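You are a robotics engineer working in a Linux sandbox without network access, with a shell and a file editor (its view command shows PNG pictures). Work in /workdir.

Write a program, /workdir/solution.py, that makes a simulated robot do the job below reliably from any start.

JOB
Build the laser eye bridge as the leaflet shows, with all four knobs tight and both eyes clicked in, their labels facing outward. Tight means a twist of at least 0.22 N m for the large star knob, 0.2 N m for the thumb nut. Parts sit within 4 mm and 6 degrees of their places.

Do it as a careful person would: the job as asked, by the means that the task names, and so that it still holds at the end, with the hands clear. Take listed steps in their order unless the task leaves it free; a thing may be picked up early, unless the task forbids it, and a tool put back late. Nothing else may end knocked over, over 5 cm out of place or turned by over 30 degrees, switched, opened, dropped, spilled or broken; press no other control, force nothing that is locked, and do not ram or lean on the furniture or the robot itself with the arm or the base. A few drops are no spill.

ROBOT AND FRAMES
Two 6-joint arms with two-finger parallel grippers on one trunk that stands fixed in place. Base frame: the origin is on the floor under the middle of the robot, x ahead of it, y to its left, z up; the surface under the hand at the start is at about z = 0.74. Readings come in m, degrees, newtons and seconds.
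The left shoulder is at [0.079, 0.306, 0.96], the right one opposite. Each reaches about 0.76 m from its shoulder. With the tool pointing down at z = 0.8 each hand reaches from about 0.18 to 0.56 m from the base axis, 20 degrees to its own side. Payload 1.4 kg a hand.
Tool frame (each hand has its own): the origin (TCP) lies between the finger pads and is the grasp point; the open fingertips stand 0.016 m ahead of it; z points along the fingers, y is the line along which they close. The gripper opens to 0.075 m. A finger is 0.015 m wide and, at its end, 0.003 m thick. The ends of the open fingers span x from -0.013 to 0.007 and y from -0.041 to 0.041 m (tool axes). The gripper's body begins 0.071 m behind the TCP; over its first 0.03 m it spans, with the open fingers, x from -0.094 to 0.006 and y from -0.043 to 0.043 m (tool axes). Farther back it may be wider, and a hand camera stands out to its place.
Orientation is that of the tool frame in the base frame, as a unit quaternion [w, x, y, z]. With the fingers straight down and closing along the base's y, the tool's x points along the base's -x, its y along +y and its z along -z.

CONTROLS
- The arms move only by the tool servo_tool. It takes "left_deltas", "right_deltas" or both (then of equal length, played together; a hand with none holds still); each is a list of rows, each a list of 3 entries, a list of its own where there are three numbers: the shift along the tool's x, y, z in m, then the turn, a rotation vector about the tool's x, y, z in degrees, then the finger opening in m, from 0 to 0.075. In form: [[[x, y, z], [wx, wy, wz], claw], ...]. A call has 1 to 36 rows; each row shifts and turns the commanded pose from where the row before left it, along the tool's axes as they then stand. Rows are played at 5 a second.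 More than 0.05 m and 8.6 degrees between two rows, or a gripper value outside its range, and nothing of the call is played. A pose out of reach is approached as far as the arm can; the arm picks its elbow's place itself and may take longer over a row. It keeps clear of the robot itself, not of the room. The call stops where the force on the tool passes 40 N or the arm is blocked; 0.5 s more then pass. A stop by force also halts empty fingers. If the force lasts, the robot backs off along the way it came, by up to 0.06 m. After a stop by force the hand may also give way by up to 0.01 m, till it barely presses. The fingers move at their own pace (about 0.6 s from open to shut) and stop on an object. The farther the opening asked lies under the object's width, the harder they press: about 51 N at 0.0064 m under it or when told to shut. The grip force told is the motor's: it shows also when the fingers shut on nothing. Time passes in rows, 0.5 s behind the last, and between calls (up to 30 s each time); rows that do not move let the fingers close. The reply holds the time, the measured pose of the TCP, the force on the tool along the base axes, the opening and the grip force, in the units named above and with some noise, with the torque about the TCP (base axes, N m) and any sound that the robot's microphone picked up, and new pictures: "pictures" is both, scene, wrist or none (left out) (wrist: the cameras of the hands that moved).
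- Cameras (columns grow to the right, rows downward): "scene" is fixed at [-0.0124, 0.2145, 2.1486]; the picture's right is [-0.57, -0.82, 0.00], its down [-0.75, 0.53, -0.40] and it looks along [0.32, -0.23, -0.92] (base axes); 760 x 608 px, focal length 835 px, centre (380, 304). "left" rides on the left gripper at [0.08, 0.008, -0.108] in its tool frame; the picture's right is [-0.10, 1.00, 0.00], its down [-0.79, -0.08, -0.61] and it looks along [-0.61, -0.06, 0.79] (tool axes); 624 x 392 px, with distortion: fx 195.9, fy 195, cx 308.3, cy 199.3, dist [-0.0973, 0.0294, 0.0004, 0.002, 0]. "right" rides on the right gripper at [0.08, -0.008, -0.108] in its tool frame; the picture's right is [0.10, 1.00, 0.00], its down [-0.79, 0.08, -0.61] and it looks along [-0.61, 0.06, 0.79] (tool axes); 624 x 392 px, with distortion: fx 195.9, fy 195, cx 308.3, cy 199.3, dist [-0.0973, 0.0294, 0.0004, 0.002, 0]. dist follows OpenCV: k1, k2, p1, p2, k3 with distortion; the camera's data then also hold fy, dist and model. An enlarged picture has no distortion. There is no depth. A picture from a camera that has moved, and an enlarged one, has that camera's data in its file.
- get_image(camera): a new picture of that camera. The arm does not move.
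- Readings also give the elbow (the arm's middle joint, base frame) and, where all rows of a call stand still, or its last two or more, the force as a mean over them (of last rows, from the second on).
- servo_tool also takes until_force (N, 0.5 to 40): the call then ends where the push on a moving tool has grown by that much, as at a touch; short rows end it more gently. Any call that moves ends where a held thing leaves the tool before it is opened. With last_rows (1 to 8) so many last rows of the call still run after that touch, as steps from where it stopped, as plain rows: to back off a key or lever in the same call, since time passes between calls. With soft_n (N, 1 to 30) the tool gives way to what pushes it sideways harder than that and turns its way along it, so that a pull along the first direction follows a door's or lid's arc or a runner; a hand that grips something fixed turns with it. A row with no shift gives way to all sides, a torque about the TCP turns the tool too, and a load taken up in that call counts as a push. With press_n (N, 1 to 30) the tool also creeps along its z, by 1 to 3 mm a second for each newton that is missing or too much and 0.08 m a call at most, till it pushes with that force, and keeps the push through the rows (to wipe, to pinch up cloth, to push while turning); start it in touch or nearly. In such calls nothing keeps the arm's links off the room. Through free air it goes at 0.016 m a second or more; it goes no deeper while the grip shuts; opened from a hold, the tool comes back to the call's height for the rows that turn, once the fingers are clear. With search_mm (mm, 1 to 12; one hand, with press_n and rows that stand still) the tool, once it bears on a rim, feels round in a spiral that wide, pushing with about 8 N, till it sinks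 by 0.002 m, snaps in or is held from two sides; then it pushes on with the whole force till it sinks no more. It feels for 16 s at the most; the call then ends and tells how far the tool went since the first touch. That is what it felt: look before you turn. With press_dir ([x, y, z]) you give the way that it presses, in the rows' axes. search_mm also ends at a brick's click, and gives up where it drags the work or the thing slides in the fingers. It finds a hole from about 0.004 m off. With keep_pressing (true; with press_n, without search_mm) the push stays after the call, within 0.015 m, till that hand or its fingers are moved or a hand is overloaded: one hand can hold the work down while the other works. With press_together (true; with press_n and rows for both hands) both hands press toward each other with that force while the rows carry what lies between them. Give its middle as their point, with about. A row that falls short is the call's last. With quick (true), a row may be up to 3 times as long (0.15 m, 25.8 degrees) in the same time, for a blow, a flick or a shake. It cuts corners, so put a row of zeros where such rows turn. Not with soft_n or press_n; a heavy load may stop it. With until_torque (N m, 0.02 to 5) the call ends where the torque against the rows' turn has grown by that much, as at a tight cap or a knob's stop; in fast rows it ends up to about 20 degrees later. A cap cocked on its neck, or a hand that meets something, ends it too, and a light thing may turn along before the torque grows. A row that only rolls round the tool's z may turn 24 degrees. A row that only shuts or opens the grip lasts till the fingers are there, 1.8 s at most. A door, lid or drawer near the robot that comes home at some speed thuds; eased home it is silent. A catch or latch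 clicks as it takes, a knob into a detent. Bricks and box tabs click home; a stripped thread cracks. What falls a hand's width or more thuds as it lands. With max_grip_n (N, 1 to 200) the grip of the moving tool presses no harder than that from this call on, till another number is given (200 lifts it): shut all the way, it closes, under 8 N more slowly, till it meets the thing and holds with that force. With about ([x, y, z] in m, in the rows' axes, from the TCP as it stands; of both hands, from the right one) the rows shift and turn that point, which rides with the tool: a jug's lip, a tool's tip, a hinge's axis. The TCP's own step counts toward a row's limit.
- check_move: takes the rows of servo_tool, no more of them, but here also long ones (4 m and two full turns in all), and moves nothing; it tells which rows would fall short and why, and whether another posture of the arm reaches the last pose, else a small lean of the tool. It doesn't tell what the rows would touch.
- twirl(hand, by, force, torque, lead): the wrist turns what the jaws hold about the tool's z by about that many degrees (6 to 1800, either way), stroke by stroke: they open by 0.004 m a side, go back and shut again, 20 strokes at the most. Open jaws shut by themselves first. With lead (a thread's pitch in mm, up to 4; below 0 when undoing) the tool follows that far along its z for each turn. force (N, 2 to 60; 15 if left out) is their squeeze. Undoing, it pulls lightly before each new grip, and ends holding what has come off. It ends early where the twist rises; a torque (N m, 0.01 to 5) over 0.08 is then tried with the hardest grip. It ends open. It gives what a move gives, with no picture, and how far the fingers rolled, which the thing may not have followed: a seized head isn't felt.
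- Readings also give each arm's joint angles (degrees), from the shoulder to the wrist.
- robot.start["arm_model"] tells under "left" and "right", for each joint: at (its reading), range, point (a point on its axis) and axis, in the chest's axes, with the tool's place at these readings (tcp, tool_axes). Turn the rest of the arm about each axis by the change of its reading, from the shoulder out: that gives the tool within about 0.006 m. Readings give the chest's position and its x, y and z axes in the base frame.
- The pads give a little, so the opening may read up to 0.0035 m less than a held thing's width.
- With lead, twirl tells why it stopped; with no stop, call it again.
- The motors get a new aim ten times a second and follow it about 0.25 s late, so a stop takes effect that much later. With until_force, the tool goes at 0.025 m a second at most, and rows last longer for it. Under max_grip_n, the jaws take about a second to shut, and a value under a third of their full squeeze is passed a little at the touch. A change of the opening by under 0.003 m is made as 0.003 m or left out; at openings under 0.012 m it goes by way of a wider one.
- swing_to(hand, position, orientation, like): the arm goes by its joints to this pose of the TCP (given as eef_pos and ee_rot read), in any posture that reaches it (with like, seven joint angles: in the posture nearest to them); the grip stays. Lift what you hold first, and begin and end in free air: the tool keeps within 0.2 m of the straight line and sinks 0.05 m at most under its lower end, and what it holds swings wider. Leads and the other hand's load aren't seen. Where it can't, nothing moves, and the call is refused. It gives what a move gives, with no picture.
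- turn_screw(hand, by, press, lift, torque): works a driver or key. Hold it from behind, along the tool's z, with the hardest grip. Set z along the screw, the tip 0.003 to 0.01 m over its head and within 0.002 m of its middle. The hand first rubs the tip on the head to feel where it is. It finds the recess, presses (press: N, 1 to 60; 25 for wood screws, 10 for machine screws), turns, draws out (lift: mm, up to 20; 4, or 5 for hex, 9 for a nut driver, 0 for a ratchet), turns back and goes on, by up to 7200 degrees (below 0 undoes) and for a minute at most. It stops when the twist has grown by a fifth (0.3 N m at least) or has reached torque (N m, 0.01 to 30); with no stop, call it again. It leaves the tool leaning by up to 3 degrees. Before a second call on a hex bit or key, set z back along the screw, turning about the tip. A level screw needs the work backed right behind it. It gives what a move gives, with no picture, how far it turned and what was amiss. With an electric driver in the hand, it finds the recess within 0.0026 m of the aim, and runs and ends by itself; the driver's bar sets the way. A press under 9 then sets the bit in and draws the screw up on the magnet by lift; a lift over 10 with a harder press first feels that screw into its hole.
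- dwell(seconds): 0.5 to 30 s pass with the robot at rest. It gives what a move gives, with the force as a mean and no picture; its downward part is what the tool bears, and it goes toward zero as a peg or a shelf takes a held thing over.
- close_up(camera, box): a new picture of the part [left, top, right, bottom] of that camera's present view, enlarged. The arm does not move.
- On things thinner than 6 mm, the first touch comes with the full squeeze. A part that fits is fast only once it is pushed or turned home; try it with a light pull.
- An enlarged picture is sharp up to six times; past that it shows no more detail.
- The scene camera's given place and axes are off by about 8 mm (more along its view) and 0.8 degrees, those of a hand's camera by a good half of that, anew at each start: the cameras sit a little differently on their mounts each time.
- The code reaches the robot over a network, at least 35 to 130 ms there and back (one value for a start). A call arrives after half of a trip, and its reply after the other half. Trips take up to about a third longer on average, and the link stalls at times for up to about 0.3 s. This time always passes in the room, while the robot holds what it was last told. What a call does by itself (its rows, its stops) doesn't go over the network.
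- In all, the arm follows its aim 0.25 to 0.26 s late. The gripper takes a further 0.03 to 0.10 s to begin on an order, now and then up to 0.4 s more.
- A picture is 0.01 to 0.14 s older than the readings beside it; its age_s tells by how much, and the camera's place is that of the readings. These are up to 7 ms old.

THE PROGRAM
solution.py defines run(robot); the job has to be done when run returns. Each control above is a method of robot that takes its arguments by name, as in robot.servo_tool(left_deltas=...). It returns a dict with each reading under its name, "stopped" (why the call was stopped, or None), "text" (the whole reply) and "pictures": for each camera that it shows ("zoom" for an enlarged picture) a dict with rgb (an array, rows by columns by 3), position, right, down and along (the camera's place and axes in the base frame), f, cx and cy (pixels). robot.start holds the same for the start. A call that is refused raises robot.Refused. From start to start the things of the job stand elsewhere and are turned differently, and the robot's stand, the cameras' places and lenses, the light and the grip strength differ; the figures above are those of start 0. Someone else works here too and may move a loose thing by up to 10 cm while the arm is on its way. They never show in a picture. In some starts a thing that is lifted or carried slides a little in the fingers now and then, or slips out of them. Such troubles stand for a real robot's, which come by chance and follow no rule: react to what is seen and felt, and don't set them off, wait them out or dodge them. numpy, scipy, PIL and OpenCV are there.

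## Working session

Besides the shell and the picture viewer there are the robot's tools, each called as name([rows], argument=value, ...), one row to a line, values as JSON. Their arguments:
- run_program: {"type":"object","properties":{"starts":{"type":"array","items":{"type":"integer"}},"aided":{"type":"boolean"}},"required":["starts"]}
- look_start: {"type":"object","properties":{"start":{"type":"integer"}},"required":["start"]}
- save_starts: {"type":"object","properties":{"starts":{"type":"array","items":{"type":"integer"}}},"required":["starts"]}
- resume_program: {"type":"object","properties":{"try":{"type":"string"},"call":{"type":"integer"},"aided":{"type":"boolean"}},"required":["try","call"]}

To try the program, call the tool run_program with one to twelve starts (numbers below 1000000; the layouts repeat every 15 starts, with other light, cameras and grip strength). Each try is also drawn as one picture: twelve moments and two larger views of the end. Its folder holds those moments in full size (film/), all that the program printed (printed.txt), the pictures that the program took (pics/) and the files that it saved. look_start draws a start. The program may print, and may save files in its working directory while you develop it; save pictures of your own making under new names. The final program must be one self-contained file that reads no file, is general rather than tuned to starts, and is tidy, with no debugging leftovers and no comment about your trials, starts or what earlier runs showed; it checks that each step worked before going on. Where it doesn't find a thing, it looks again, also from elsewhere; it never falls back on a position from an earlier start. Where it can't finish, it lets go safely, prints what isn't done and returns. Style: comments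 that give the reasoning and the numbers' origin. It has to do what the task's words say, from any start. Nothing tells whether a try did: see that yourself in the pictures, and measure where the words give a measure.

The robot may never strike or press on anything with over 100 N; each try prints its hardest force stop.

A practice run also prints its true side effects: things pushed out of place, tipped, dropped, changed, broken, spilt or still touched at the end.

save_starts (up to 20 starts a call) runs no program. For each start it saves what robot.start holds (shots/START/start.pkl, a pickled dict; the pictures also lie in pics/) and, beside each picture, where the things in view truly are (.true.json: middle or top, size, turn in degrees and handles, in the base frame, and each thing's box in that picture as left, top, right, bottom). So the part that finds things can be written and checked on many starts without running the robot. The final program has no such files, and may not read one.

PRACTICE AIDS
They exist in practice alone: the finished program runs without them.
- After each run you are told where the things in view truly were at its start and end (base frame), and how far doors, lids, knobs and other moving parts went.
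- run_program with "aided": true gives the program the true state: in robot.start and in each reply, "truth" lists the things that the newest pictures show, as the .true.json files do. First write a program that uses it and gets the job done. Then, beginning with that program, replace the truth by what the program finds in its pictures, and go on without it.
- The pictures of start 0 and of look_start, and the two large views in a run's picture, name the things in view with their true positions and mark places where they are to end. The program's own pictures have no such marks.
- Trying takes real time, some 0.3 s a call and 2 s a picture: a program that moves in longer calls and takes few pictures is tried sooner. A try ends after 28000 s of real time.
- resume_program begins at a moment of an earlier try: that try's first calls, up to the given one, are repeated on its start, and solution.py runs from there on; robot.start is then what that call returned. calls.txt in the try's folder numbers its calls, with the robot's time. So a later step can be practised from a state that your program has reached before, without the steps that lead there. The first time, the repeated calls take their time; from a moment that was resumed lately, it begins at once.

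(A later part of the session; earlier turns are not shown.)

```bash
cd /workdir && cat src/20*.py src/45*.py
```

```text
# ----------------------------------------------------------------------------------------------
# Vision: known outlines are laid on pictures
# ----------------------------------------------------------------------------------------------

def given_pose(picture):
    axes = np.array([picture["right"], picture["down"], picture["along"]]).T
    return frame(Rotation.from_matrix(axes).as_matrix(), picture["position"])


class View:
    """A picture with its camera's pose. `mask` marks what the robot itself covers."""

    def __init__(self, picture, camera, T):
        self.camera, self.T = camera, T
        self.image = picture["rgb"].astype(np.float32)
        self.size = np.array(self.image.shape[1::-1])
        self.focal = np.array([picture["f"], picture.get("fy", picture["f"])])
        self.centre = np.array([picture["cx"], picture["cy"]]) - 0.5     # pixels count from their middles
        self.dist = np.array(picture["dist"], float) if picture.get("dist") is not None else None
        self.mask = np.zeros(self.image.shape[:2], np.uint8)
        self.grains = {}

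    def project(self, points):
        """Pixels and depths of points."""
        v = (np.asarray(points) - self.T[:3, 3]) @ self.T[:3, :3]
        x = np.clip(v[..., :2] / np.maximum(v[..., 2:], MM), -20, 20)
        if self.dist is not None:
            k1, k2, p1, p2 = self.dist[:4]
            a, b = x[..., 0], x[..., 1]
            r = a * a + b * b
            gain = 1 + k1 * np.minimum(r, 6) + k2 * np.minimum(r, 6) ** 2
            x = np.stack([a * gain + 2 * p1 * a * b + p2 * (r + 2 * a * a),
                          b * gain + p1 * (r + 2 * b * b) + 2 * p2 * a * b], -1)
        return x * self.focal + self.centre, v[..., 2]

    def rays(self, pixels):
        """Directions of sight, scaled to a depth of 1."""
        x = (np.asarray(pixels, float) - self.centre) / self.focal
        if self.dist is not None:
            x = cv2.undistortPointsIter(x.reshape(-1, 1, 2), np.eye(3), self.dist, None, None,
                                        (3, 20, 1e-6)).reshape(x.shape)
        return np.concatenate([x, np.ones_like(x[..., :1])], -1) @ self.T[:3, :3].T

    def at_height(self, pixels, z):
        d = self.rays(pixels)
        return self.T[:3, 3] + d * ((z - self.T[2, 3]) / np.minimum(d[..., 2:], -1e-3))

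    def pixels(self, point, size):
        """How many pixels a length spans near a point."""
        return self.focal[0] * size / max(self.project(point)[1], 0.02)

    def sample(self, pixels, image=None):
        grid = np.asarray(pixels, np.float32)
        out = cv2.remap(self.image if image is None else image, grid.reshape(len(grid), -1, 2), None,
                        cv2.INTER_LINEAR, borderMode=cv2.BORDER_REPLICATE)
        return out.reshape(grid.shape[:-1] + out.shape[2:])

    def shows(self, points):
        """Which points lie in the picture and off the mask."""
        pixels, depth = self.project(points)
        ok = (depth > 0.01) & ((pixels > 3) & (pixels < self.size - 4)).all(-1)
        u, v = pixels[ok].round().astype(int).T
        ok[ok] = self.mask[v, u] == 0
        return ok

    def paint(self, mask, shape, T, grow=0.):
        """Marks in `mask` what the shape covers, and `grow` metres around it."""
        for corners in shape.hulls:
            corners = place(T, corners)
            pixels, depth = self.project(corners)
            if (depth > 0.005).sum() > 2:
                hull = cv2.convexHull(np.clip(pixels[depth > 0.005], -4000, 4000).round().astype(np.int32))
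                cv2.fillConvexPoly(mask, hull, 255)
                cv2.polylines(mask, [hull], True, 255, 2 + int(min(2 * self.pixels(corners.mean(0), grow), 200)))

    def paint_balls(self, mask, centres, radii):
        pixels, depth = self.project(centres)
        for p, d, r in zip(pixels, depth, radii):
            if d > 2 * r and np.abs(p).max() < 4000:
                cv2.circle(mask, (int(p[0]), int(p[1])), int(1.2 * self.focal[0] * r / d) + 2, 255, -1)

    def grain(self, step):
        """Edge directions as doubled angles, of even strength, at every step-th pixel."""
        if step not in self.grains:
            image = cv2.GaussianBlur(self.image, (0, 0), 0.7 * step)
            gx, gy = cv2.Sobel(image, -1, 1, 0) / 8, cv2.Sobel(image, -1, 0, 1) / 8
            power = (gx * gx + gy * gy).sum(2) + (6 / step) ** 2           # weaker slopes are noise
            g = np.dstack([(gx * gx - gy * gy).sum(2), 2 * (gx * gy).sum(2)]) / power[..., None]
            g[self.mask > 0] = 0
            self.grains[step] = cv2.GaussianBlur(g, (0, 0), 0.6 * step)[::step, ::step]
        return self.grains[step]


def rectangle(a, b, z, x=0., y=0.):
    return np.array([[x + i * a / 2, y + j * b / 2, z] for i, j in ((1, -1), (1, 1), (-1, 1), (-1, -1))], float)


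def circle(diameter, z, x=0., y=0., lobes=0., n=48):
    """With `lobes`, six waves of that depth are cut into the rim."""
    t = np.arange(n) * 2 * np.pi / n
    r = diameter / 2 - lobes * (1 - np.cos(6 * t)) / 2
    return np.c_[x + r * np.cos(t), y + r * np.sin(t), np.full(n, z)]


DARK = (-1, -1, -1)


class Shape:
    """The edges that a thing shows and the convex pieces that hide them; built in millimetres.

    An edge has the normals of its two faces, a weight as a silhouette, a weight as a crease, and
    perhaps a tint: the way in which the colour changes on entering the thing.
    """

    def __init__(self):
        self.table = np.zeros((0, 20))
        self.planes, self.hulls = [], []

    def edges(self, a, b, n1, n2, crease=1., tint=(0, 0, 0), weight=1., inward=None):
        inward = -(n1 + n2) if inward is None else inward
        columns = [a * MM, b * MM, n1, n2, unit(inward), unit(tint), np.reshape(crease, (-1, 1)), weight]
        self.table = np.vstack([self.table, np.hstack([c * np.ones((len(a), 1)) for c in columns])])
        return self

    def solid(self, corners):
        hull = ConvexHull(np.asarray(corners) * MM)
        self.planes.append(np.unique(hull.equations.round(6), axis=0))
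        self.hulls.append(hull.points[hull.vertices])
        return self

    def loft(self, rings, crease=1., skip=(), solid=True, **look):
        """A body through rings that run counterclockwise, stacked along their normal."""
        V = np.array(rings, float)
        W = np.roll(V, -1, 1)
        sides = unit(np.cross(W[1:] - V[:-1], V[1:] - W[:-1]))
        n = V.shape[1]
        up = unit(np.cross(V[0, n // 4] - V[0, 0], V[0, n // 2] - V[0, 0])) * np.ones((n, 1))
        faces = [-up, *sides, up]

        def add(a, b, n1, n2):
            self.edges(a, b, n1, n2, crease * ((n1 * n2).sum(1) < 0.6), **look)

        for k in range(len(V)):
            if k not in skip:
                add(V[k], W[k], faces[k], faces[k + 1])
            if k and length(V[k, 0] - V[k - 1, 0]) > 1.5:
                add(V[k - 1], V[k], np.roll(faces[k], 1, 0), faces[k])
        return self.solid(V[:, ::max(1, n // 12)].reshape(-1, 3)) if solid else self

    def block(self, width, y0, y1, z0, z1, x=0., **look):
        return self.loft([rectangle(width, y1 - y0, z, x, (y0 + y1) / 2) for z in (z0, z1)], **look)

    def mark(self, ring, normal=UP, **look):
        """A closed line on a flat face."""
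        normal, ahead = np.array(normal, float), np.roll(ring, -1, 0)
        return self.edges(ring, ahead, normal, normal, inward=np.cross(normal, ahead - ring), **look)

    def add(self, other, T):
        R, table = T[:3, :3], other.table.copy()
        table[:, :15] = (table[:, :15].reshape(-1, 5, 3) @ R.T).reshape(-1, 15)
        table[:, :6] += np.tile(T[:3, 3], 2)
        self.table = np.vstack([self.table, table])
        self.planes += [H @ inverse(T) for H in other.planes]
        self.hulls += [place(T, corners) for corners in other.hulls]
        return self

    def hides(self, points, eye, slack=0.25 * MM):
        """Which lines of sight go deeper than `slack` through one of the pieces."""
        hidden = np.zeros(len(points), bool)
        for H in self.planes:
            a, b = points @ H[:, :3].T + H[:, 3] + slack, H[:, :3] @ eye + H[:, 3] + slack
            near = np.flatnonzero(~((a > 0) & (b > 0)).any(1))
            if len(near):
                a = a[near]
                t = a / (a - b + 1e-15)
                hidden[near] |= np.where(a > 0, t, 0).max(1) < np.where(b > 0, t, 1).min(1)
        return hidden


Outline = namedtuple("Outline", "points pixels normals tint weight")
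Fit = namedtuple("Fit", "T quality support covariance")


def outline(shape, T, view, others=(), step=4.):
    """Points every `step` pixels along the edges that the view should show. Normals point inward."""
    E = shape.table
    eye = place(inverse(T), view.T[:3, 3])
    sight = eye - (E[:, 0:3] + E[:, 3:6]) / 2
    front1, front2 = (E[:, 6:9] * sight).sum(1) > 0, (E[:, 9:12] * sight).sum(1) > 0
    rim = (front1 != front2) | (front1 & (E[:, 6:9] == E[:, 9:12]).all(1))
    keep = rim | (front1 & front2 & (E[:, 18] > 0))
    E, rim = E[keep], rim[keep]
    ends, depth = view.project(place(T, E[:, :6].reshape(-1, 2, 3)))
    count = np.where((depth > 0.01).all(1), np.minimum(length(ends[:, 0] - ends[:, 1]) / step, 250), 0)
    first = np.r_[0, np.cumsum(count)]
    t = np.arange(0.5, first[-1])
    k = np.searchsorted(first, t, "right") - 1
    points = E[k, :3] + (E[k, 3:6] - E[k, :3]) * ((t - first[k]) / count[k])[:, None]
    ok = view.shows(place(T, points))
    ok[ok] = ~shape.hides(points[ok], eye)
    for other, pose in others:
        back = inverse(pose)
        ok[ok] = ~other.hides(place(back @ T, points[ok]), place(back, view.T[:3, 3]), -0.3 * MM)
    points, E, rim = points[ok], E[k[ok]], rim[k[ok]]
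    pixels, ahead, inside = view.project(place(T, [points, points + 1e-4 * unit(E[:, 3:6] - E[:, :3]),
                                                   points + 1e-4 * E[:, 12:15]]))[0]
    normals = unit(ahead - pixels)[:, ::-1] * [-1, 1]
    normals *= np.where((normals * (inside - pixels)).sum(1) < 0, -1, 1)[:, None]
    return Outline(points, pixels, normals, E[:, 15:18] * rim[:, None], E[:, 19] * np.where(rim, 1, E[:, 18]))


def nearest_edges(view, line, reach):
    """For each point of an outline: the way along its normal to the likeliest edge, and its clarity."""
    s = np.arange(-np.ceil(reach) - 2, np.ceil(reach) + 2.01, 0.5)
    across, along = line.normals[:, None, None], line.normals[:, None, None, ::-1] * [1, -1]
    profile = view.sample(line.pixels[:, None, None] + s[:, None, None] * across
                          + np.array([-1.5, 0, 1.5])[:, None] * along).mean(2)
    slope = (profile[:, 4:] + profile[:, 3:-1] - profile[:, 1:-3] - profile[:, :-4]) / 2
    rise = np.where(line.tint.any(1)[:, None], np.maximum((slope * line.tint[:, None]).sum(2), 0), length(slope))
    s, middle = s[3:-3], rise[:, 1:-1]
    peak = (middle >= rise[:, :-2]) & (middle > rise[:, 2:])
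    j = np.argmax(peak * np.sqrt(middle) * np.exp(-0.5 * (s / (0.8 * reach)) ** 2), 1)
    i = np.arange(len(j))
    a, b, c = rise[i, j], rise[i, j + 1], rise[i, j + 2]
    offset = s[j] + 0.25 * np.clip((a - c) / np.minimum(a - 2 * b + c, -1e-6), -1, 1)
    return offset, np.clip((b - 5) / 20, 0, 1) * peak[i, j]          # the cameras' grain is under 5 levels


def fit(shape, expected, views, sigma, reach=(6, 4, 3, 2, 1.5), others=(), axes=None, start=None):
    """Moves a shape till its edges lie on the pictures' edges.

    It may stray from `expected` by about `sigma`, counted in `axes` (a frame in the world; if left
    out, level axes at its origin). Quality is the share of the outline that was found within a pixel.
    """
    axes = frame(p=expected[:3, 3]) if axes is None else axes
    inner = inverse(axes) @ expected
    x = np.zeros(6) if start is None else vector_of(inverse(axes) @ start @ inverse(inner))
    prior = np.diag(sigma ** -2.)
    for span in reach:
        poses = axes @ pose_of(x + 1e-5 * np.vstack([np.zeros(6), np.eye(6)])) @ inner
        rows = []
        for view in views:
            line = outline(shape, poses[0], view, others)
            if len(line.points) > 2:
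                moved = view.project(line.points @ np.swapaxes(poses[1:, :3, :3], 1, 2) + poses[1:, None, :3, 3])[0]
                slopes = ((moved - line.pixels) * line.normals).sum(2).T / 1e-5
                rows.append(np.c_[(slopes, *nearest_edges(view, line, span), line.weight)])
        if not rows:
            return Fit(poses[0], 0., 0, np.diag(sigma ** 2))
        rows = np.vstack(rows)
        J, (offset, clarity, weight), step = rows[:, :6], rows[:, 6:].T, np.zeros(6)
        for scale in span / np.arange(1, 5):
            w = clarity * weight / (1 + ((offset - J @ step) / max(scale, 0.35)) ** 2) ** 2 / max(1, span / 2) ** 2
            H = J.T @ (J * w[:, None]) + prior
            step = np.linalg.solve(H, J.T @ (w * offset) - prior @ x)
        x = x + step
    found = (np.abs(offset - J @ step) < 1) & (clarity > 0)
    return Fit(axes @ pose_of(x) @ inner, (found * weight).sum() / weight.sum(), int(found.sum()), np.linalg.inv(H))


def seek(shape, poses, view, radius, others=(), level=True, step=2):
    """Slides the outline of each pose over the picture by up to `radius` metres; the best come first.

    With `level` the thing keeps its height, otherwise its distance from the camera.
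    """
    middle = np.vstack(shape.hulls or [shape.table[:, :3]]).mean(0)
    r = int(min(view.pixels(place(poses[0], middle), radius), 260) / step) + 1
    grain = np.moveaxis(cv2.copyMakeBorder(view.grain(step), r, r + 1, r, r + 1, cv2.BORDER_CONSTANT), 2, 0).copy()
    found = []
    for T in poses:
        line = outline(shape, T, view, others, 2. * step)
        if len(line.points) < 8:
            continue
        some = slice(None, None, 1 + len(line.points) // 150)
        nx, ny = line.normals[some].T
        wanted = (np.c_[nx * nx - ny * ny, 2 * nx * ny] * line.weight[some, None]).tolist()
        score = np.zeros((2 * r + 1, 2 * r + 1), np.float32)
        for (u, v), (a, b) in zip(np.round(line.pixels[some] / step).astype(int), wanted):
            window = grain[:, v:v + 2 * r + 1, u:u + 2 * r + 1]
            score += a * window[0] + b * window[1]
        v, u = np.unravel_index(score.argmax(), score.shape)
        point = place(T, line.points.mean(0))
        pixel, depth = view.project(point)
        pixel = pixel + step * np.array([u - r, v - r])
        there = view.at_height(pixel, point[2]) if level else view.T[:3, 3] + view.rays(pixel) * depth
        found.append((score.max() / line.weight[some].sum(), frame(p=there - point) @ T))
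    return [T for _, T in sorted(found, key=lambda f: -f[0])]


def locate(shape, poses, views, radius, sigma, others=(), level=True, tries=3):
    """Best fit near any of the poses."""
    size = views[0].pixels(poses[0][:3, 3], np.ptp(shape.table[:, :3], axis=0).max())
    step = int(np.clip(size / 70, 1, 3))
    fits = [fit(shape, T, views, sigma, (3 * step, 2 * step + 1, 3, 2, 1.5), others)
            for T in seek(shape, poses, views[0], radius, others, level, step)[:tries]]
    return max(fits, key=lambda f: f.quality, default=Fit(poses[0], 0., 0, np.diag(sigma ** 2)))


def steady_fit(shape, expected, views, sigma, **options):
    """A fit from a good guess, tried with a short and a long reach, as either may catch a wrong edge."""
    fits = [fit(shape, expected, views, sigma, reach, **options)
            for reach in ((4, 3, 2, 1.5, 1.5), (14, 9, 6, 4, 3, 2, 1.5))]
    return max(fits, key=lambda f: f.quality)


# ----------------------------------------------------------------------------------------------
# Whatever stands out from the table's colour
# ----------------------------------------------------------------------------------------------

CELL = 2 * MM
# All of the table that a hand can reach, and a margin.
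GRID = np.stack(np.meshgrid(np.arange(0.17, 0.86, CELL), np.arange(-0.72, 0.72, CELL), [TABLE], indexing="ij"),
                -1)[:, :, 0]
Blob = namedtuple("Blob", "points colour")


class TableMap:
    """A view redrawn as the table seen from above; `seen` and `odd` mark its cells."""

    def __init__(self, view, hidden):
        self.view = view
        self.pixels, depth = view.project(GRID)
        sharp = view.focal[0] * 4 * MM > depth * np.sqrt(length(GRID - view.T[:3, 3]) / (view.T[2, 3] - TABLE))
        self.seen = sharp & view.shows(GRID) & ~self.covers(hidden)
        shade = np.log(cv2.GaussianBlur(view.sample(self.pixels), (0, 0), 0.8) + 8)
        # The commonest colour is the table's; light and glare shift it slowly from place to place.
        self.change = shade - np.median(shade[self.seen] if self.seen.any() else shade[0], 0)
        for _ in range(2):
            plain = (self.seen & ~self.stands_out()).astype(np.float32)
            share = cv2.blur(plain, (61, 61))[..., None]
            self.change -= cv2.blur(self.change * plain[..., None], (61, 61)) / (share + 0.01)
        self.odd = self.seen & self.stands_out()

    def covers(self, mask):
        return self.view.sample(self.pixels, mask) > 0

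    def stands_out(self):
        """Shadows keep the table's hue and take up to half of its light."""
        light = self.change.mean(2)
        less_green, hue = self.change @ [0.5, -1, 0.5], length(self.change - light[..., None])
        return (less_green > np.where(light < -0.3, 0.045, 0.07)) | (hue > 0.16) | (light > 0.3) | (light < -0.75)

    def blobs(self, known):
        """The odd patches outside the mask `known`; the smallest part covers 4 square centimetres."""
        odd = (self.odd & ~self.covers(known)).astype(np.uint8)
        odd = cv2.morphologyEx(odd, cv2.MORPH_OPEN, np.ones((2, 2), np.uint8))
        count, labels = cv2.connectedComponents(cv2.dilate(odd, np.ones((3, 3), np.uint8)))
        labels[odd == 0] = 0
        for label in np.flatnonzero(np.bincount(labels.ravel(), minlength=count)[1:] * CELL ** 2 > 1.5e-4) + 1:
            red, green, blue = self.change[labels == label].T
            colours = np.select([blue - red > 0.3, (red - green > 0.5) & (blue - green < -0.1), red - green > 0.65],
                                ["blue", "orange", "red"], "grey")
            for colour in np.unique(colours):
                points = GRID[labels == label][colours == colour]
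                if len(points) * CELL ** 2 > 1.2e-4:
                    yield Blob(points, str(colour))
```

```bash
cd /workdir && cat src/50*.py src/55*.py src/57*.py
```

```text
# ----------------------------------------------------------------------------------------------
# The bench: what stands where, looking at it, and moving through it
# ----------------------------------------------------------------------------------------------

PARTS = {BAR: 1, STRIP: 1, POST: 2, HANGER: 2, EYE: 2, STAR_KNOB: 2, THUMB_NUT: 2, SPACER: 2}
FURNITURE = [(shift(0.5, 0, TABLE - 0.5), 2, 2, 0.5, 0, 0),           # the table
             (shift(0, 0, 0.8), 0.165, 0.47, 0.1, 0, 0)]              # the stand that carries the arms
# Until the table is surveyed, the hands stay over the height of a post and short of the leaflet's top.
UNSURVEYED = [(shift(0.6, 0, TABLE), 0.45, 1, 0.165, 0, 0), (shift(1, 0, TABLE), 0.25, 1, 0.26, 0, 0)]
BERTH = 0.02                    # kept from everything in transit; the arm cuts corners by about half of it


class Thing:
    """A thing and its pose. It is loose while it is a part that is not built in yet."""

    def __init__(self, kind, T):
        self.kind, self.T, self.loose = kind, T, kind in PARTS

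    @property
    def middle(self):
        return place(self.T, self.kind.middle)


class SceneCamera:
    name = "scene"

    def __init__(self, robot):
        self.camera_pose = given_pose(robot.start["pictures"]["scene"])
        self.lens = self.view(robot.start["pictures"]["scene"])

    def view(self, picture):
        return View(picture, self.name, self.camera_pose)


class Bench:
    def __init__(self, robot):
        self.robot, self.scene = robot, SceneCamera(robot)
        self.arms = [Arm(robot, "left"), Arm(robot, "right")]
        self.things, self.unknown = [], UNSURVEYED
        self.chance = np.random.default_rng(0)

    def all_of(self, kind):
        return [thing for thing in self.things if thing.kind is kind]

    def around(self, point, radius, without=()):
        """Shapes and poses of the things that come within `radius` of a point."""
        return [(thing.kind.shape, thing.T) for thing in self.things
                if thing not in without and length(thing.middle - point) < radius + thing.kind.radius]

    # -- pictures ------------------------------------------------------------------------------

    def look(self, camera, points=None, margin=0.):
        """A new picture, enlarged round the given points if there are any."""
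        if points is None:
            picture = self.robot.get_image(camera=camera.name)["pictures"][camera.name]
        else:
            lens = camera.lens
            lens.T = camera.camera_pose
            pixels = np.clip(lens.project(points)[0], 0, lens.size)
            low, high = pixels.min(0), pixels.max(0)
            size = (high - low + 2 * lens.pixels(np.mean(points, 0), margin)) / lens.size
            size = np.clip(size.max(), 1 / 6, 0.98) * lens.size            # sharp up to six times
            corner = np.clip((low + high - size) / 2, 0, lens.size - size)
            box = [int(value) for value in (*corner, *(corner + size))]
            picture = self.robot.close_up(camera=camera.name, box=box)["pictures"]["zoom"]
        view = camera.view(picture)
        for arm in self.arms:
            if arm is not camera:
                centres, radii = arm.all_balls()
                view.paint_balls(view.mask, centres, radii + 0.01)
        return view

    # -- moving --------------------------------------------------------------------------------

    def obstacles(self, without=(), arm=None):
        """All but the given things; for an arm, also the other arm."""
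        rows = FURNITURE + self.unknown
        for thing in self.things:
            if thing not in without and all(thing is not each.held for each in self.arms):
                rows = rows + thing.kind.obstacles(thing.T, 0 if thing.kind in PARTS or thing.kind is BASE else 3 * MM)
        for other in self.arms:
            if arm is not None and other is not arm:
                centres, radii = other.all_balls()
                rows = rows + [(frame(p=centre), 0, 0, 0, 0, radius + 0.02)
                               for centre, radius in zip(centres, radii) if radius > 0.03]
                rows.append((other.tool @ shift(z=-0.05), 0.1, 0.07, 0.07, 0, 0))
        return Obstacles(rows)

    def route(self, arm, goal, width):
        """Joint-space corners of a free way to `goal`: direct, else over raised or random waypoints."""
        obstacles = self.obstacles(arm=arm)
        load = place(arm.in_hand, arm.held.kind.balls) if arm.held else None
        ends = np.array([arm.aim, goal])
        tips, gaps = arm.true.tool(ends)[:, :3, 3], obstacles.gap(*arm.balls(ends, width, load))
        checked = {}

        def free(a, b):
            key = (a.tobytes(), b.tobytes())
            if key not in checked:
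                path = np.linspace(a, b, 3 + int(np.abs(b - a) @ [1, 1, 1, 0.6, 0.6, 0.3] / (2 * DEG)))
                # Near a tight end the berth may be less; it has to widen on the way out.
                away = length(arm.true.tool(path)[:, None, :3, 3] - tips)
                need = np.minimum((gaps + 0.2 * away).min(1), BERTH) - 2 * MM
                checked[key] = all((obstacles.gap(*arm.balls(path[part::4], width, load)) >= need[part::4]).all()
                                   for part in (2, 0, 1, 3) if part < len(path))
            return checked[key]

        def raised(links):
            moves = [(0, 0), (7, 0), (15, 0), (15, 20), (28, 0), (28, 25), (42, 15)]
            return [np.clip(links + np.array([0, -up - back, back, up, 0, 0]) * DEG,
                            np.minimum(links, JOINT_LOW), np.maximum(links, JOINT_HIGH)) for up, back in moves]

        starts, finishes = ([via for via in raised(end) if free(end, via)] for end in ends)
        pairs = sorted(itertools.product(starts, finishes), key=lambda pair: length(np.array(pair) - ends).sum())
        for a, b in pairs:
            if free(a, b):
                return [ends[0], a, b, goal]
        for _ in range(60 if pairs else 0):
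            a, b = pairs[self.chance.integers(len(pairs))]
            via = np.clip((a + b) / 2 + self.chance.normal([0, -20, 10, 0, 0, 0], 20) * DEG, JOINT_LOW, JOINT_HIGH)
            if free(a, via) and free(via, b):
                return [ends[0], a, via, b, goal]
        raise Mishap("there is no free way for the %s hand" % arm.name)

    def go(self, arm, goal, opening=None, pace=1.):
        """Takes an arm to the given links, after the other has made room."""
        for other in self.arms:
            if other is not arm and goal is not arm.home:
                self.park(other)
        if not arm.held and opening is not None and opening < arm.opening:
            arm.grip(opening)
        stopped = arm.follow(arm.paced(self.route(arm, goal, arm.width), pace))
        if stopped:
            raise Mishap("the %s hand was stopped on its way: %s" % (arm.name, stopped))
        if not arm.held and opening is not None and opening > arm.opening:
            arm.grip(opening)

    def park(self, arm):
        if np.abs(arm.links - arm.home).max() > 5 * DEG:
            self.go(arm, arm.home)


# ----------------------------------------------------------------------------------------------
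# Finding the things
# ----------------------------------------------------------------------------------------------

FOUND = 0.6                     # the share of a thing's outline that a picture has to confirm


class Survey:
    def __init__(self, bench):
        self.bench = bench

    def missing(self):
        wanted = {BASE: 1, LEAFLET: 1, RACK: 1, **PARTS}
        return [kind for kind, count in wanted.items() if len(self.bench.all_of(kind)) < count]

    def viewpoints(self, near=None):
        """The scene camera, and then the hands' cameras from high over the table."""
        bench = self.bench
        if not any(arm.held for arm in bench.arms):
            for arm in bench.arms:
                bench.park(arm)
        yield bench.scene
        stops = []
        for arm, (heading, out, tilt) in itertools.product(bench.arms, (
                (-25, 0.28, 15), (15, 0.28, 15), (-55, 0.3, 10), (-40, 0.42, 25), (0, 0.42, 25), (40, 0.3, 10))):
            heading *= arm.side * DEG
            T = frame(p=np.r_[arm.shoulder[:2], 1.] + out * level_axis(heading / DEG)) @ pointing(heading, tilt * DEG)
            stops.append((0 if near is None else length(place(T, [0, 0, 0.28]) - near), arm, arm.true.links(T)))
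        for _, arm, links in sorted(stops, key=lambda stop: stop[0]):
            try:
                bench.go(arm, links)
                yield arm
            except Mishap:
                continue

    def find(self, kinds=None, near=None):
        """Looks from more and more places till none of the kinds is missing."""
        for camera in self.viewpoints(near):
            self.scan(camera, kinds)
            if not any(kinds is None or kind in kinds for kind in self.missing()):
                return True
        return False

    def scan(self, camera, kinds=None):
        """Forgets loose things that are not where they were, and puts names to unexplained patches."""
        bench = self.bench
        wide = bench.look(camera)
        for arm in bench.arms:
            if arm.held:
                wide.paint(wide.mask, arm.held.kind.shape, arm.tool @ arm.in_hand, 4 * MM)
        table = TableMap(wide, wide.mask)
        for thing in list(bench.things):
            if thing.loose and thing.kind is not POST and self.filled(table, thing.kind, thing.T, thing) < 0.3:
                bench.things.remove(thing)
        tried = []
        while True:
            wanted = [kind for kind in self.missing() if kinds is None or kind in kinds]
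            known = np.zeros_like(wide.mask)
            for thing in bench.things:
                wide.paint(known, thing.kind.shape, thing.T, 4 * MM if thing.kind in PARTS else 7 * MM)
            blobs = [blob for blob in table.blobs(known) if self.suspects(blob, wanted)
                     and not any(colour == blob.colour and length(blob.points.mean(0) - middle) < 6 * MM
                                 for middle, colour in tried)]
            if not blobs:
                return
            blob = max(blobs, key=lambda blob: len(blob.points))
            if not self.identify(camera, table, blob, self.suspects(blob, wanted)):
                tried.append((blob.points.mean(0), blob.colour))

    def filled(self, table, kind, T, thing=None):
        """The share of a thing's silhouette that stands out from the table; 1 if little of it is in view."""
        if any(thing is not None and arm.held is thing for arm in self.bench.arms):
            return 1.
        own, others = np.zeros((2,) + table.view.mask.shape, np.uint8)
        table.view.paint(own, kind.shape, T)
        for other in self.bench.things:
            if other is not thing:
                table.view.paint(others, other.kind.shape, other.T)
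        cells = table.covers(own)
        shown = cells & table.seen & ~table.covers(others)
        return table.odd[shown].mean() if shown.sum() > max(0.6 * cells.sum(), 20) else 1.

    @staticmethod
    def suspects(blob, kinds):
        """The kinds whose colour and size would make such a patch, even if half hidden or not alone."""
        area, span = len(blob.points) * CELL ** 2, length(np.ptp(blob.points, axis=0))
        return [kind for kind in kinds if kind.colour == blob.colour and span > 0.7 * kind.radius
                and (kind is LEAFLET) == (area > 0.045) and area > (0.012 if kind is BASE else 0)]

    def identify(self, camera, table, blob, kinds):
        bench, wide = self.bench, table.view
        view = wide if kinds == [LEAFLET] else bench.look(camera, blob.points[::3], 0.02)
        pixel, offsets = wide.project(blob.points)[0].mean(0), blob.points - blob.points.mean(0)
        long_way = np.linalg.eigh(offsets.T @ offsets)[1][:, 2]
        others = bench.around(blob.points.mean(0), 0.15 + length(offsets).max())
        sigma = spread([15, 15, 2], [0.4, 0.4, 10]) if len(bench.things) else spread(15, [2, 2, 10])
        best, score = None, FOUND
        for usual in (True, False):
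            for kind in kinds:
                for rest in kind.rests[:1] if usual else kind.rests[1:]:
                    middle = wide.at_height(pixel, place(rest, kind.middle)[2])
                    poses = [kind.resting(turn(2, heading) @ rest, middle)
                             for heading in self.headings(kind, rest, long_way)]
                    radius = 0.012 + abs(length(offsets).max() - kind.radius)
                    if kind is LEAFLET:
                        poses, radius = self.leaflet_poses(blob), 0.06
                    found = locate(kind.shape, poses, [view], radius, sigma, others)
                    if found.quality > score and self.plausible(kind, found, view, table):
                        best, score = Thing(kind, found.T), found.quality
            if score > 0.8:
                break
        if best:
            bench.things.append(best)
            if best.kind is RACK:
                self.posts_in(best, camera)
        return best

    def plausible(self, kind, found, view, table):
        whole = View.__new__(View)
        whole.__dict__.update(view.__dict__, shows=lambda points: np.ones(len(points), bool))
        return (found.support > 0.4 * len(outline(kind.shape, found.T, whole).points)
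                and self.filled(table, kind, found.T) > 0.45)

    @staticmethod
    def headings(kind, rest, long_way):
        """A long thing lies along its patch; a compact one may be turned any way."""
        headings = kind.headings(rest, min(12 * DEG, 6 * MM / kind.radius))
        corners = place(rest, kind.corners)[:, :2]
        sizes, axes = np.linalg.eigh(np.cov(corners.T))
        if sizes[1] > 6 * sizes[0] and kind.radius > 0.06:
            across = turn(2, headings)[:, :2, :2] @ axes[:, 0] @ long_way[:2]
            headings = headings[np.abs(across) < np.sin(12 * DEG)]
        return headings

    @staticmethod
    def leaflet_poses(blob):
        """The board stands on the near edge of its patch and faces the robot."""
        near = blob.points[blob.points[:, 0] < blob.points[:, 0].min() + 0.07]
        foot = np.r_[near[:, 0].mean() - 0.02, near[:, 1].mean(), TABLE]
        return frame(p=foot) @ turn(2, np.arange(-120, -59, 2) * DEG)

    def posts_in(self, rack, camera):
        bench = self.bench
        for hole in RACK_HOLES:
            if POST in self.missing():
                bench.things.append(Thing(POST, rack.T @ hole))


# ----------------------------------------------------------------------------------------------
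# Calibration, on the hands' own fingers and on the base
# ----------------------------------------------------------------------------------------------

Sighting = namedtuple("Sighting", "arm links seen weights")     # `seen`: a pose in the camera's frame


def weights_of(covariance, floor):
    return np.linalg.inv(np.linalg.cholesky(covariance + np.diag(floor ** 2)))


class Calibrator:
    def __init__(self, bench):
        self.bench, self.base = bench, bench.all_of(BASE)[0]
        self.first_guess, self.fingers, self.sightings = self.base.T, [], []

    def run(self):
        bench = self.bench
        for arm in bench.arms:
            for opening in (0.025, OPEN):
                arm.grip(opening)
                self.see_fingers(arm)
            self.solve()
            pending = []
            for links in self.stops(arm, 14):
                bench.go(arm, links)
                points = place(self.base.T, BASE.balls[::20])
                pending.append((arm.links, bench.look(arm, points, 0.015 if self.count(arm) else 0.05)))
                while pending and self.see_base(arm, *pending[-1]):
                    pending.pop()
                if self.count(arm) >= 9:
                    break
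            if self.count(arm) < 5:
                raise GiveUp("the %s hand cannot make out the base" % arm.name)
            bench.park(arm)
        self.register_scene()

    def count(self, arm):
        return sum(sighting.arm is arm for sighting in self.sightings)

    def see_fingers(self, arm):
        tool = arm.tool
        view = self.bench.look(arm, place(tool, rectangle(0.03, arm.width, -0.005)), 0.025)
        view.T, view.mask[:] = arm.true.mount, 0
        shape = Shape()
        for side, finger in FINGERS.items():
            shape.add(finger, shift(y=side * arm.width / 2))
        guesses = [frame(p=far * view.T[:3, 2]) for far in np.arange(-12, 13, 3) * MM]
        found = locate(shape, guesses, [view], 0.016, spread(8, 0.5), level=False)
        if found.quality > FOUND:
            self.fingers.append(Sighting(arm, None, inverse(view.T) @ found.T,
                                         weights_of(found.covariance, spread(0.15, 0.15))))
            self.solve()

    def stops(self, arm, count):
        """Postures, as unlike each other as can be, from which the hand sees the base."""
        chance, base, n = self.bench.chance, self.base.T, 4000
        tips = base[:3, 3] + chance.uniform([-0.3, -0.3, 0.19], [0.05, 0.3, 0.3], (n, 3))
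        heading = np.arctan2(*(base[:3, 3] - tips)[:, 1::-1].T)
        heading, tilt, lean = (np.c_[heading, np.zeros((n, 2))]
                               + chance.uniform([-50, -25, -25], [50, 50, 25], (n, 3)) * DEG).T
        tools = frame(p=tips) @ pointing(heading, tilt) @ turn(0, lean)
        links = arm.true.links(tools)
        good = (room(links) > 6 * DEG) & (np.abs(links[:, 5]) < 85 * DEG) & (links[:, 1] > -15 * DEG)
        good[good] = arm.sees(tools[good], place(base, BASE.balls[::20]), OPEN).mean(1) > 0.8
        good[good] = self.bench.obstacles(arm=arm).gap(*arm.balls(links[good], OPEN)) > 0.028
        links = links[good]
        chosen = [links[length(links - links.mean(0)).argmin()]]
        while len(chosen) < count:
            chosen.append(links[length(links[:, None] - chosen).min(1).argmax()])
        first, rest = chosen[:1], chosen[1:9]
        while rest:                         # the first nine in a short tour
            first.append(rest.pop(np.argmin(length(np.array(rest) - first[-1]))))
        return first + chosen[9:]

    def see_base(self, arm, links, view):
        view.T = arm.true.tool(links) @ arm.true.mount
        middle, sigma = self.base.T[:3, 3], spread(30, 5)
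        found = steady_fit(BASE.shape, self.base.T, [view], sigma)
        if found.quality < 0.85:
            sight = unit(middle - view.T[:3, 3])
            guesses = [frame(p=far * sight) @ about(middle, turn(2, heading)) @ self.base.T
                       for far in (-0.02, -0.01, 0, 0.01, 0.02) for heading in np.arange(-6, 7, 1.5) * DEG]
            found = max([found] + [steady_fit(BASE.shape, T, [view], sigma)
                                   for T in seek(BASE.shape, guesses, view, 0.06, level=False, step=3)[:5]],
                        key=lambda each: each.quality)
        if found.quality > 0.72:
            self.sightings.append(Sighting(arm, links, inverse(view.T) @ found.T,
                                           weights_of(found.covariance, spread(0.25, 0.08))))
            self.solve()
        return found.quality > 0.72

    def solve(self):
        """The errors of both arms, and the place of the base, that best explain all that was seen."""
        arms, size = self.bench.arms, 6 * len(ERRORS)

        def base_pose(x):
            return (shift(*self.first_guess[:2, 3] + 0.015 * x[-3:-1], TABLE)
                    @ turn(2, np.arctan2(*self.first_guess[1::-1, 0]) + 1.5 * DEG * x[-1]))

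        def misfits(x):
            rows, base = [x], base_pose(x)
            for arm, part in zip(arms, (x[:size], x[size:2 * size])):
                true = Calibration(arm.shoulder, arm.camera, part)
                rows += [each.weights @ difference(np.eye(4), true.mount @ each.seen)
                         for each in self.fingers if each.arm is arm]
                own = [each for each in self.sightings if each.arm is arm]
                if own:
                    cameras = true.tool(np.array([each.links for each in own])) @ true.mount
                    rows += [each.weights @ difference(base, T @ each.seen) for each, T in zip(own, cameras)]
            return np.concatenate(rows)

        start = np.r_[arms[0].true.x, arms[1].true.x, 0, 0, 0]
        x = least_squares(misfits, start, loss="soft_l1", f_scale=2, ftol=1e-4).x
        arms[0].calibrate(x[:size])
        arms[1].calibrate(x[size:2 * size])
        self.base.T = base_pose(x)
        return misfits(x)

    def register_scene(self):
        scene = self.bench.scene
        view = self.bench.look(scene, place(self.base.T, BASE.corners), 0.05)
        starts = seek(BASE.shape, about(self.base.T[:3, 3], turn(2, np.arange(-2, 3) * DEG)) @ self.base.T, view, 0.05)
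        fits = [steady_fit(BASE.shape, self.base.T, [view], spread([12, 12, 15], 0.8), axes=view.T, start=T)
                for T in starts[:2]]
        found = max(fits, key=lambda each: each.quality, default=None)
        if found and found.quality > FOUND:
            scene.camera_pose = self.base.T @ inverse(found.T) @ view.T
```

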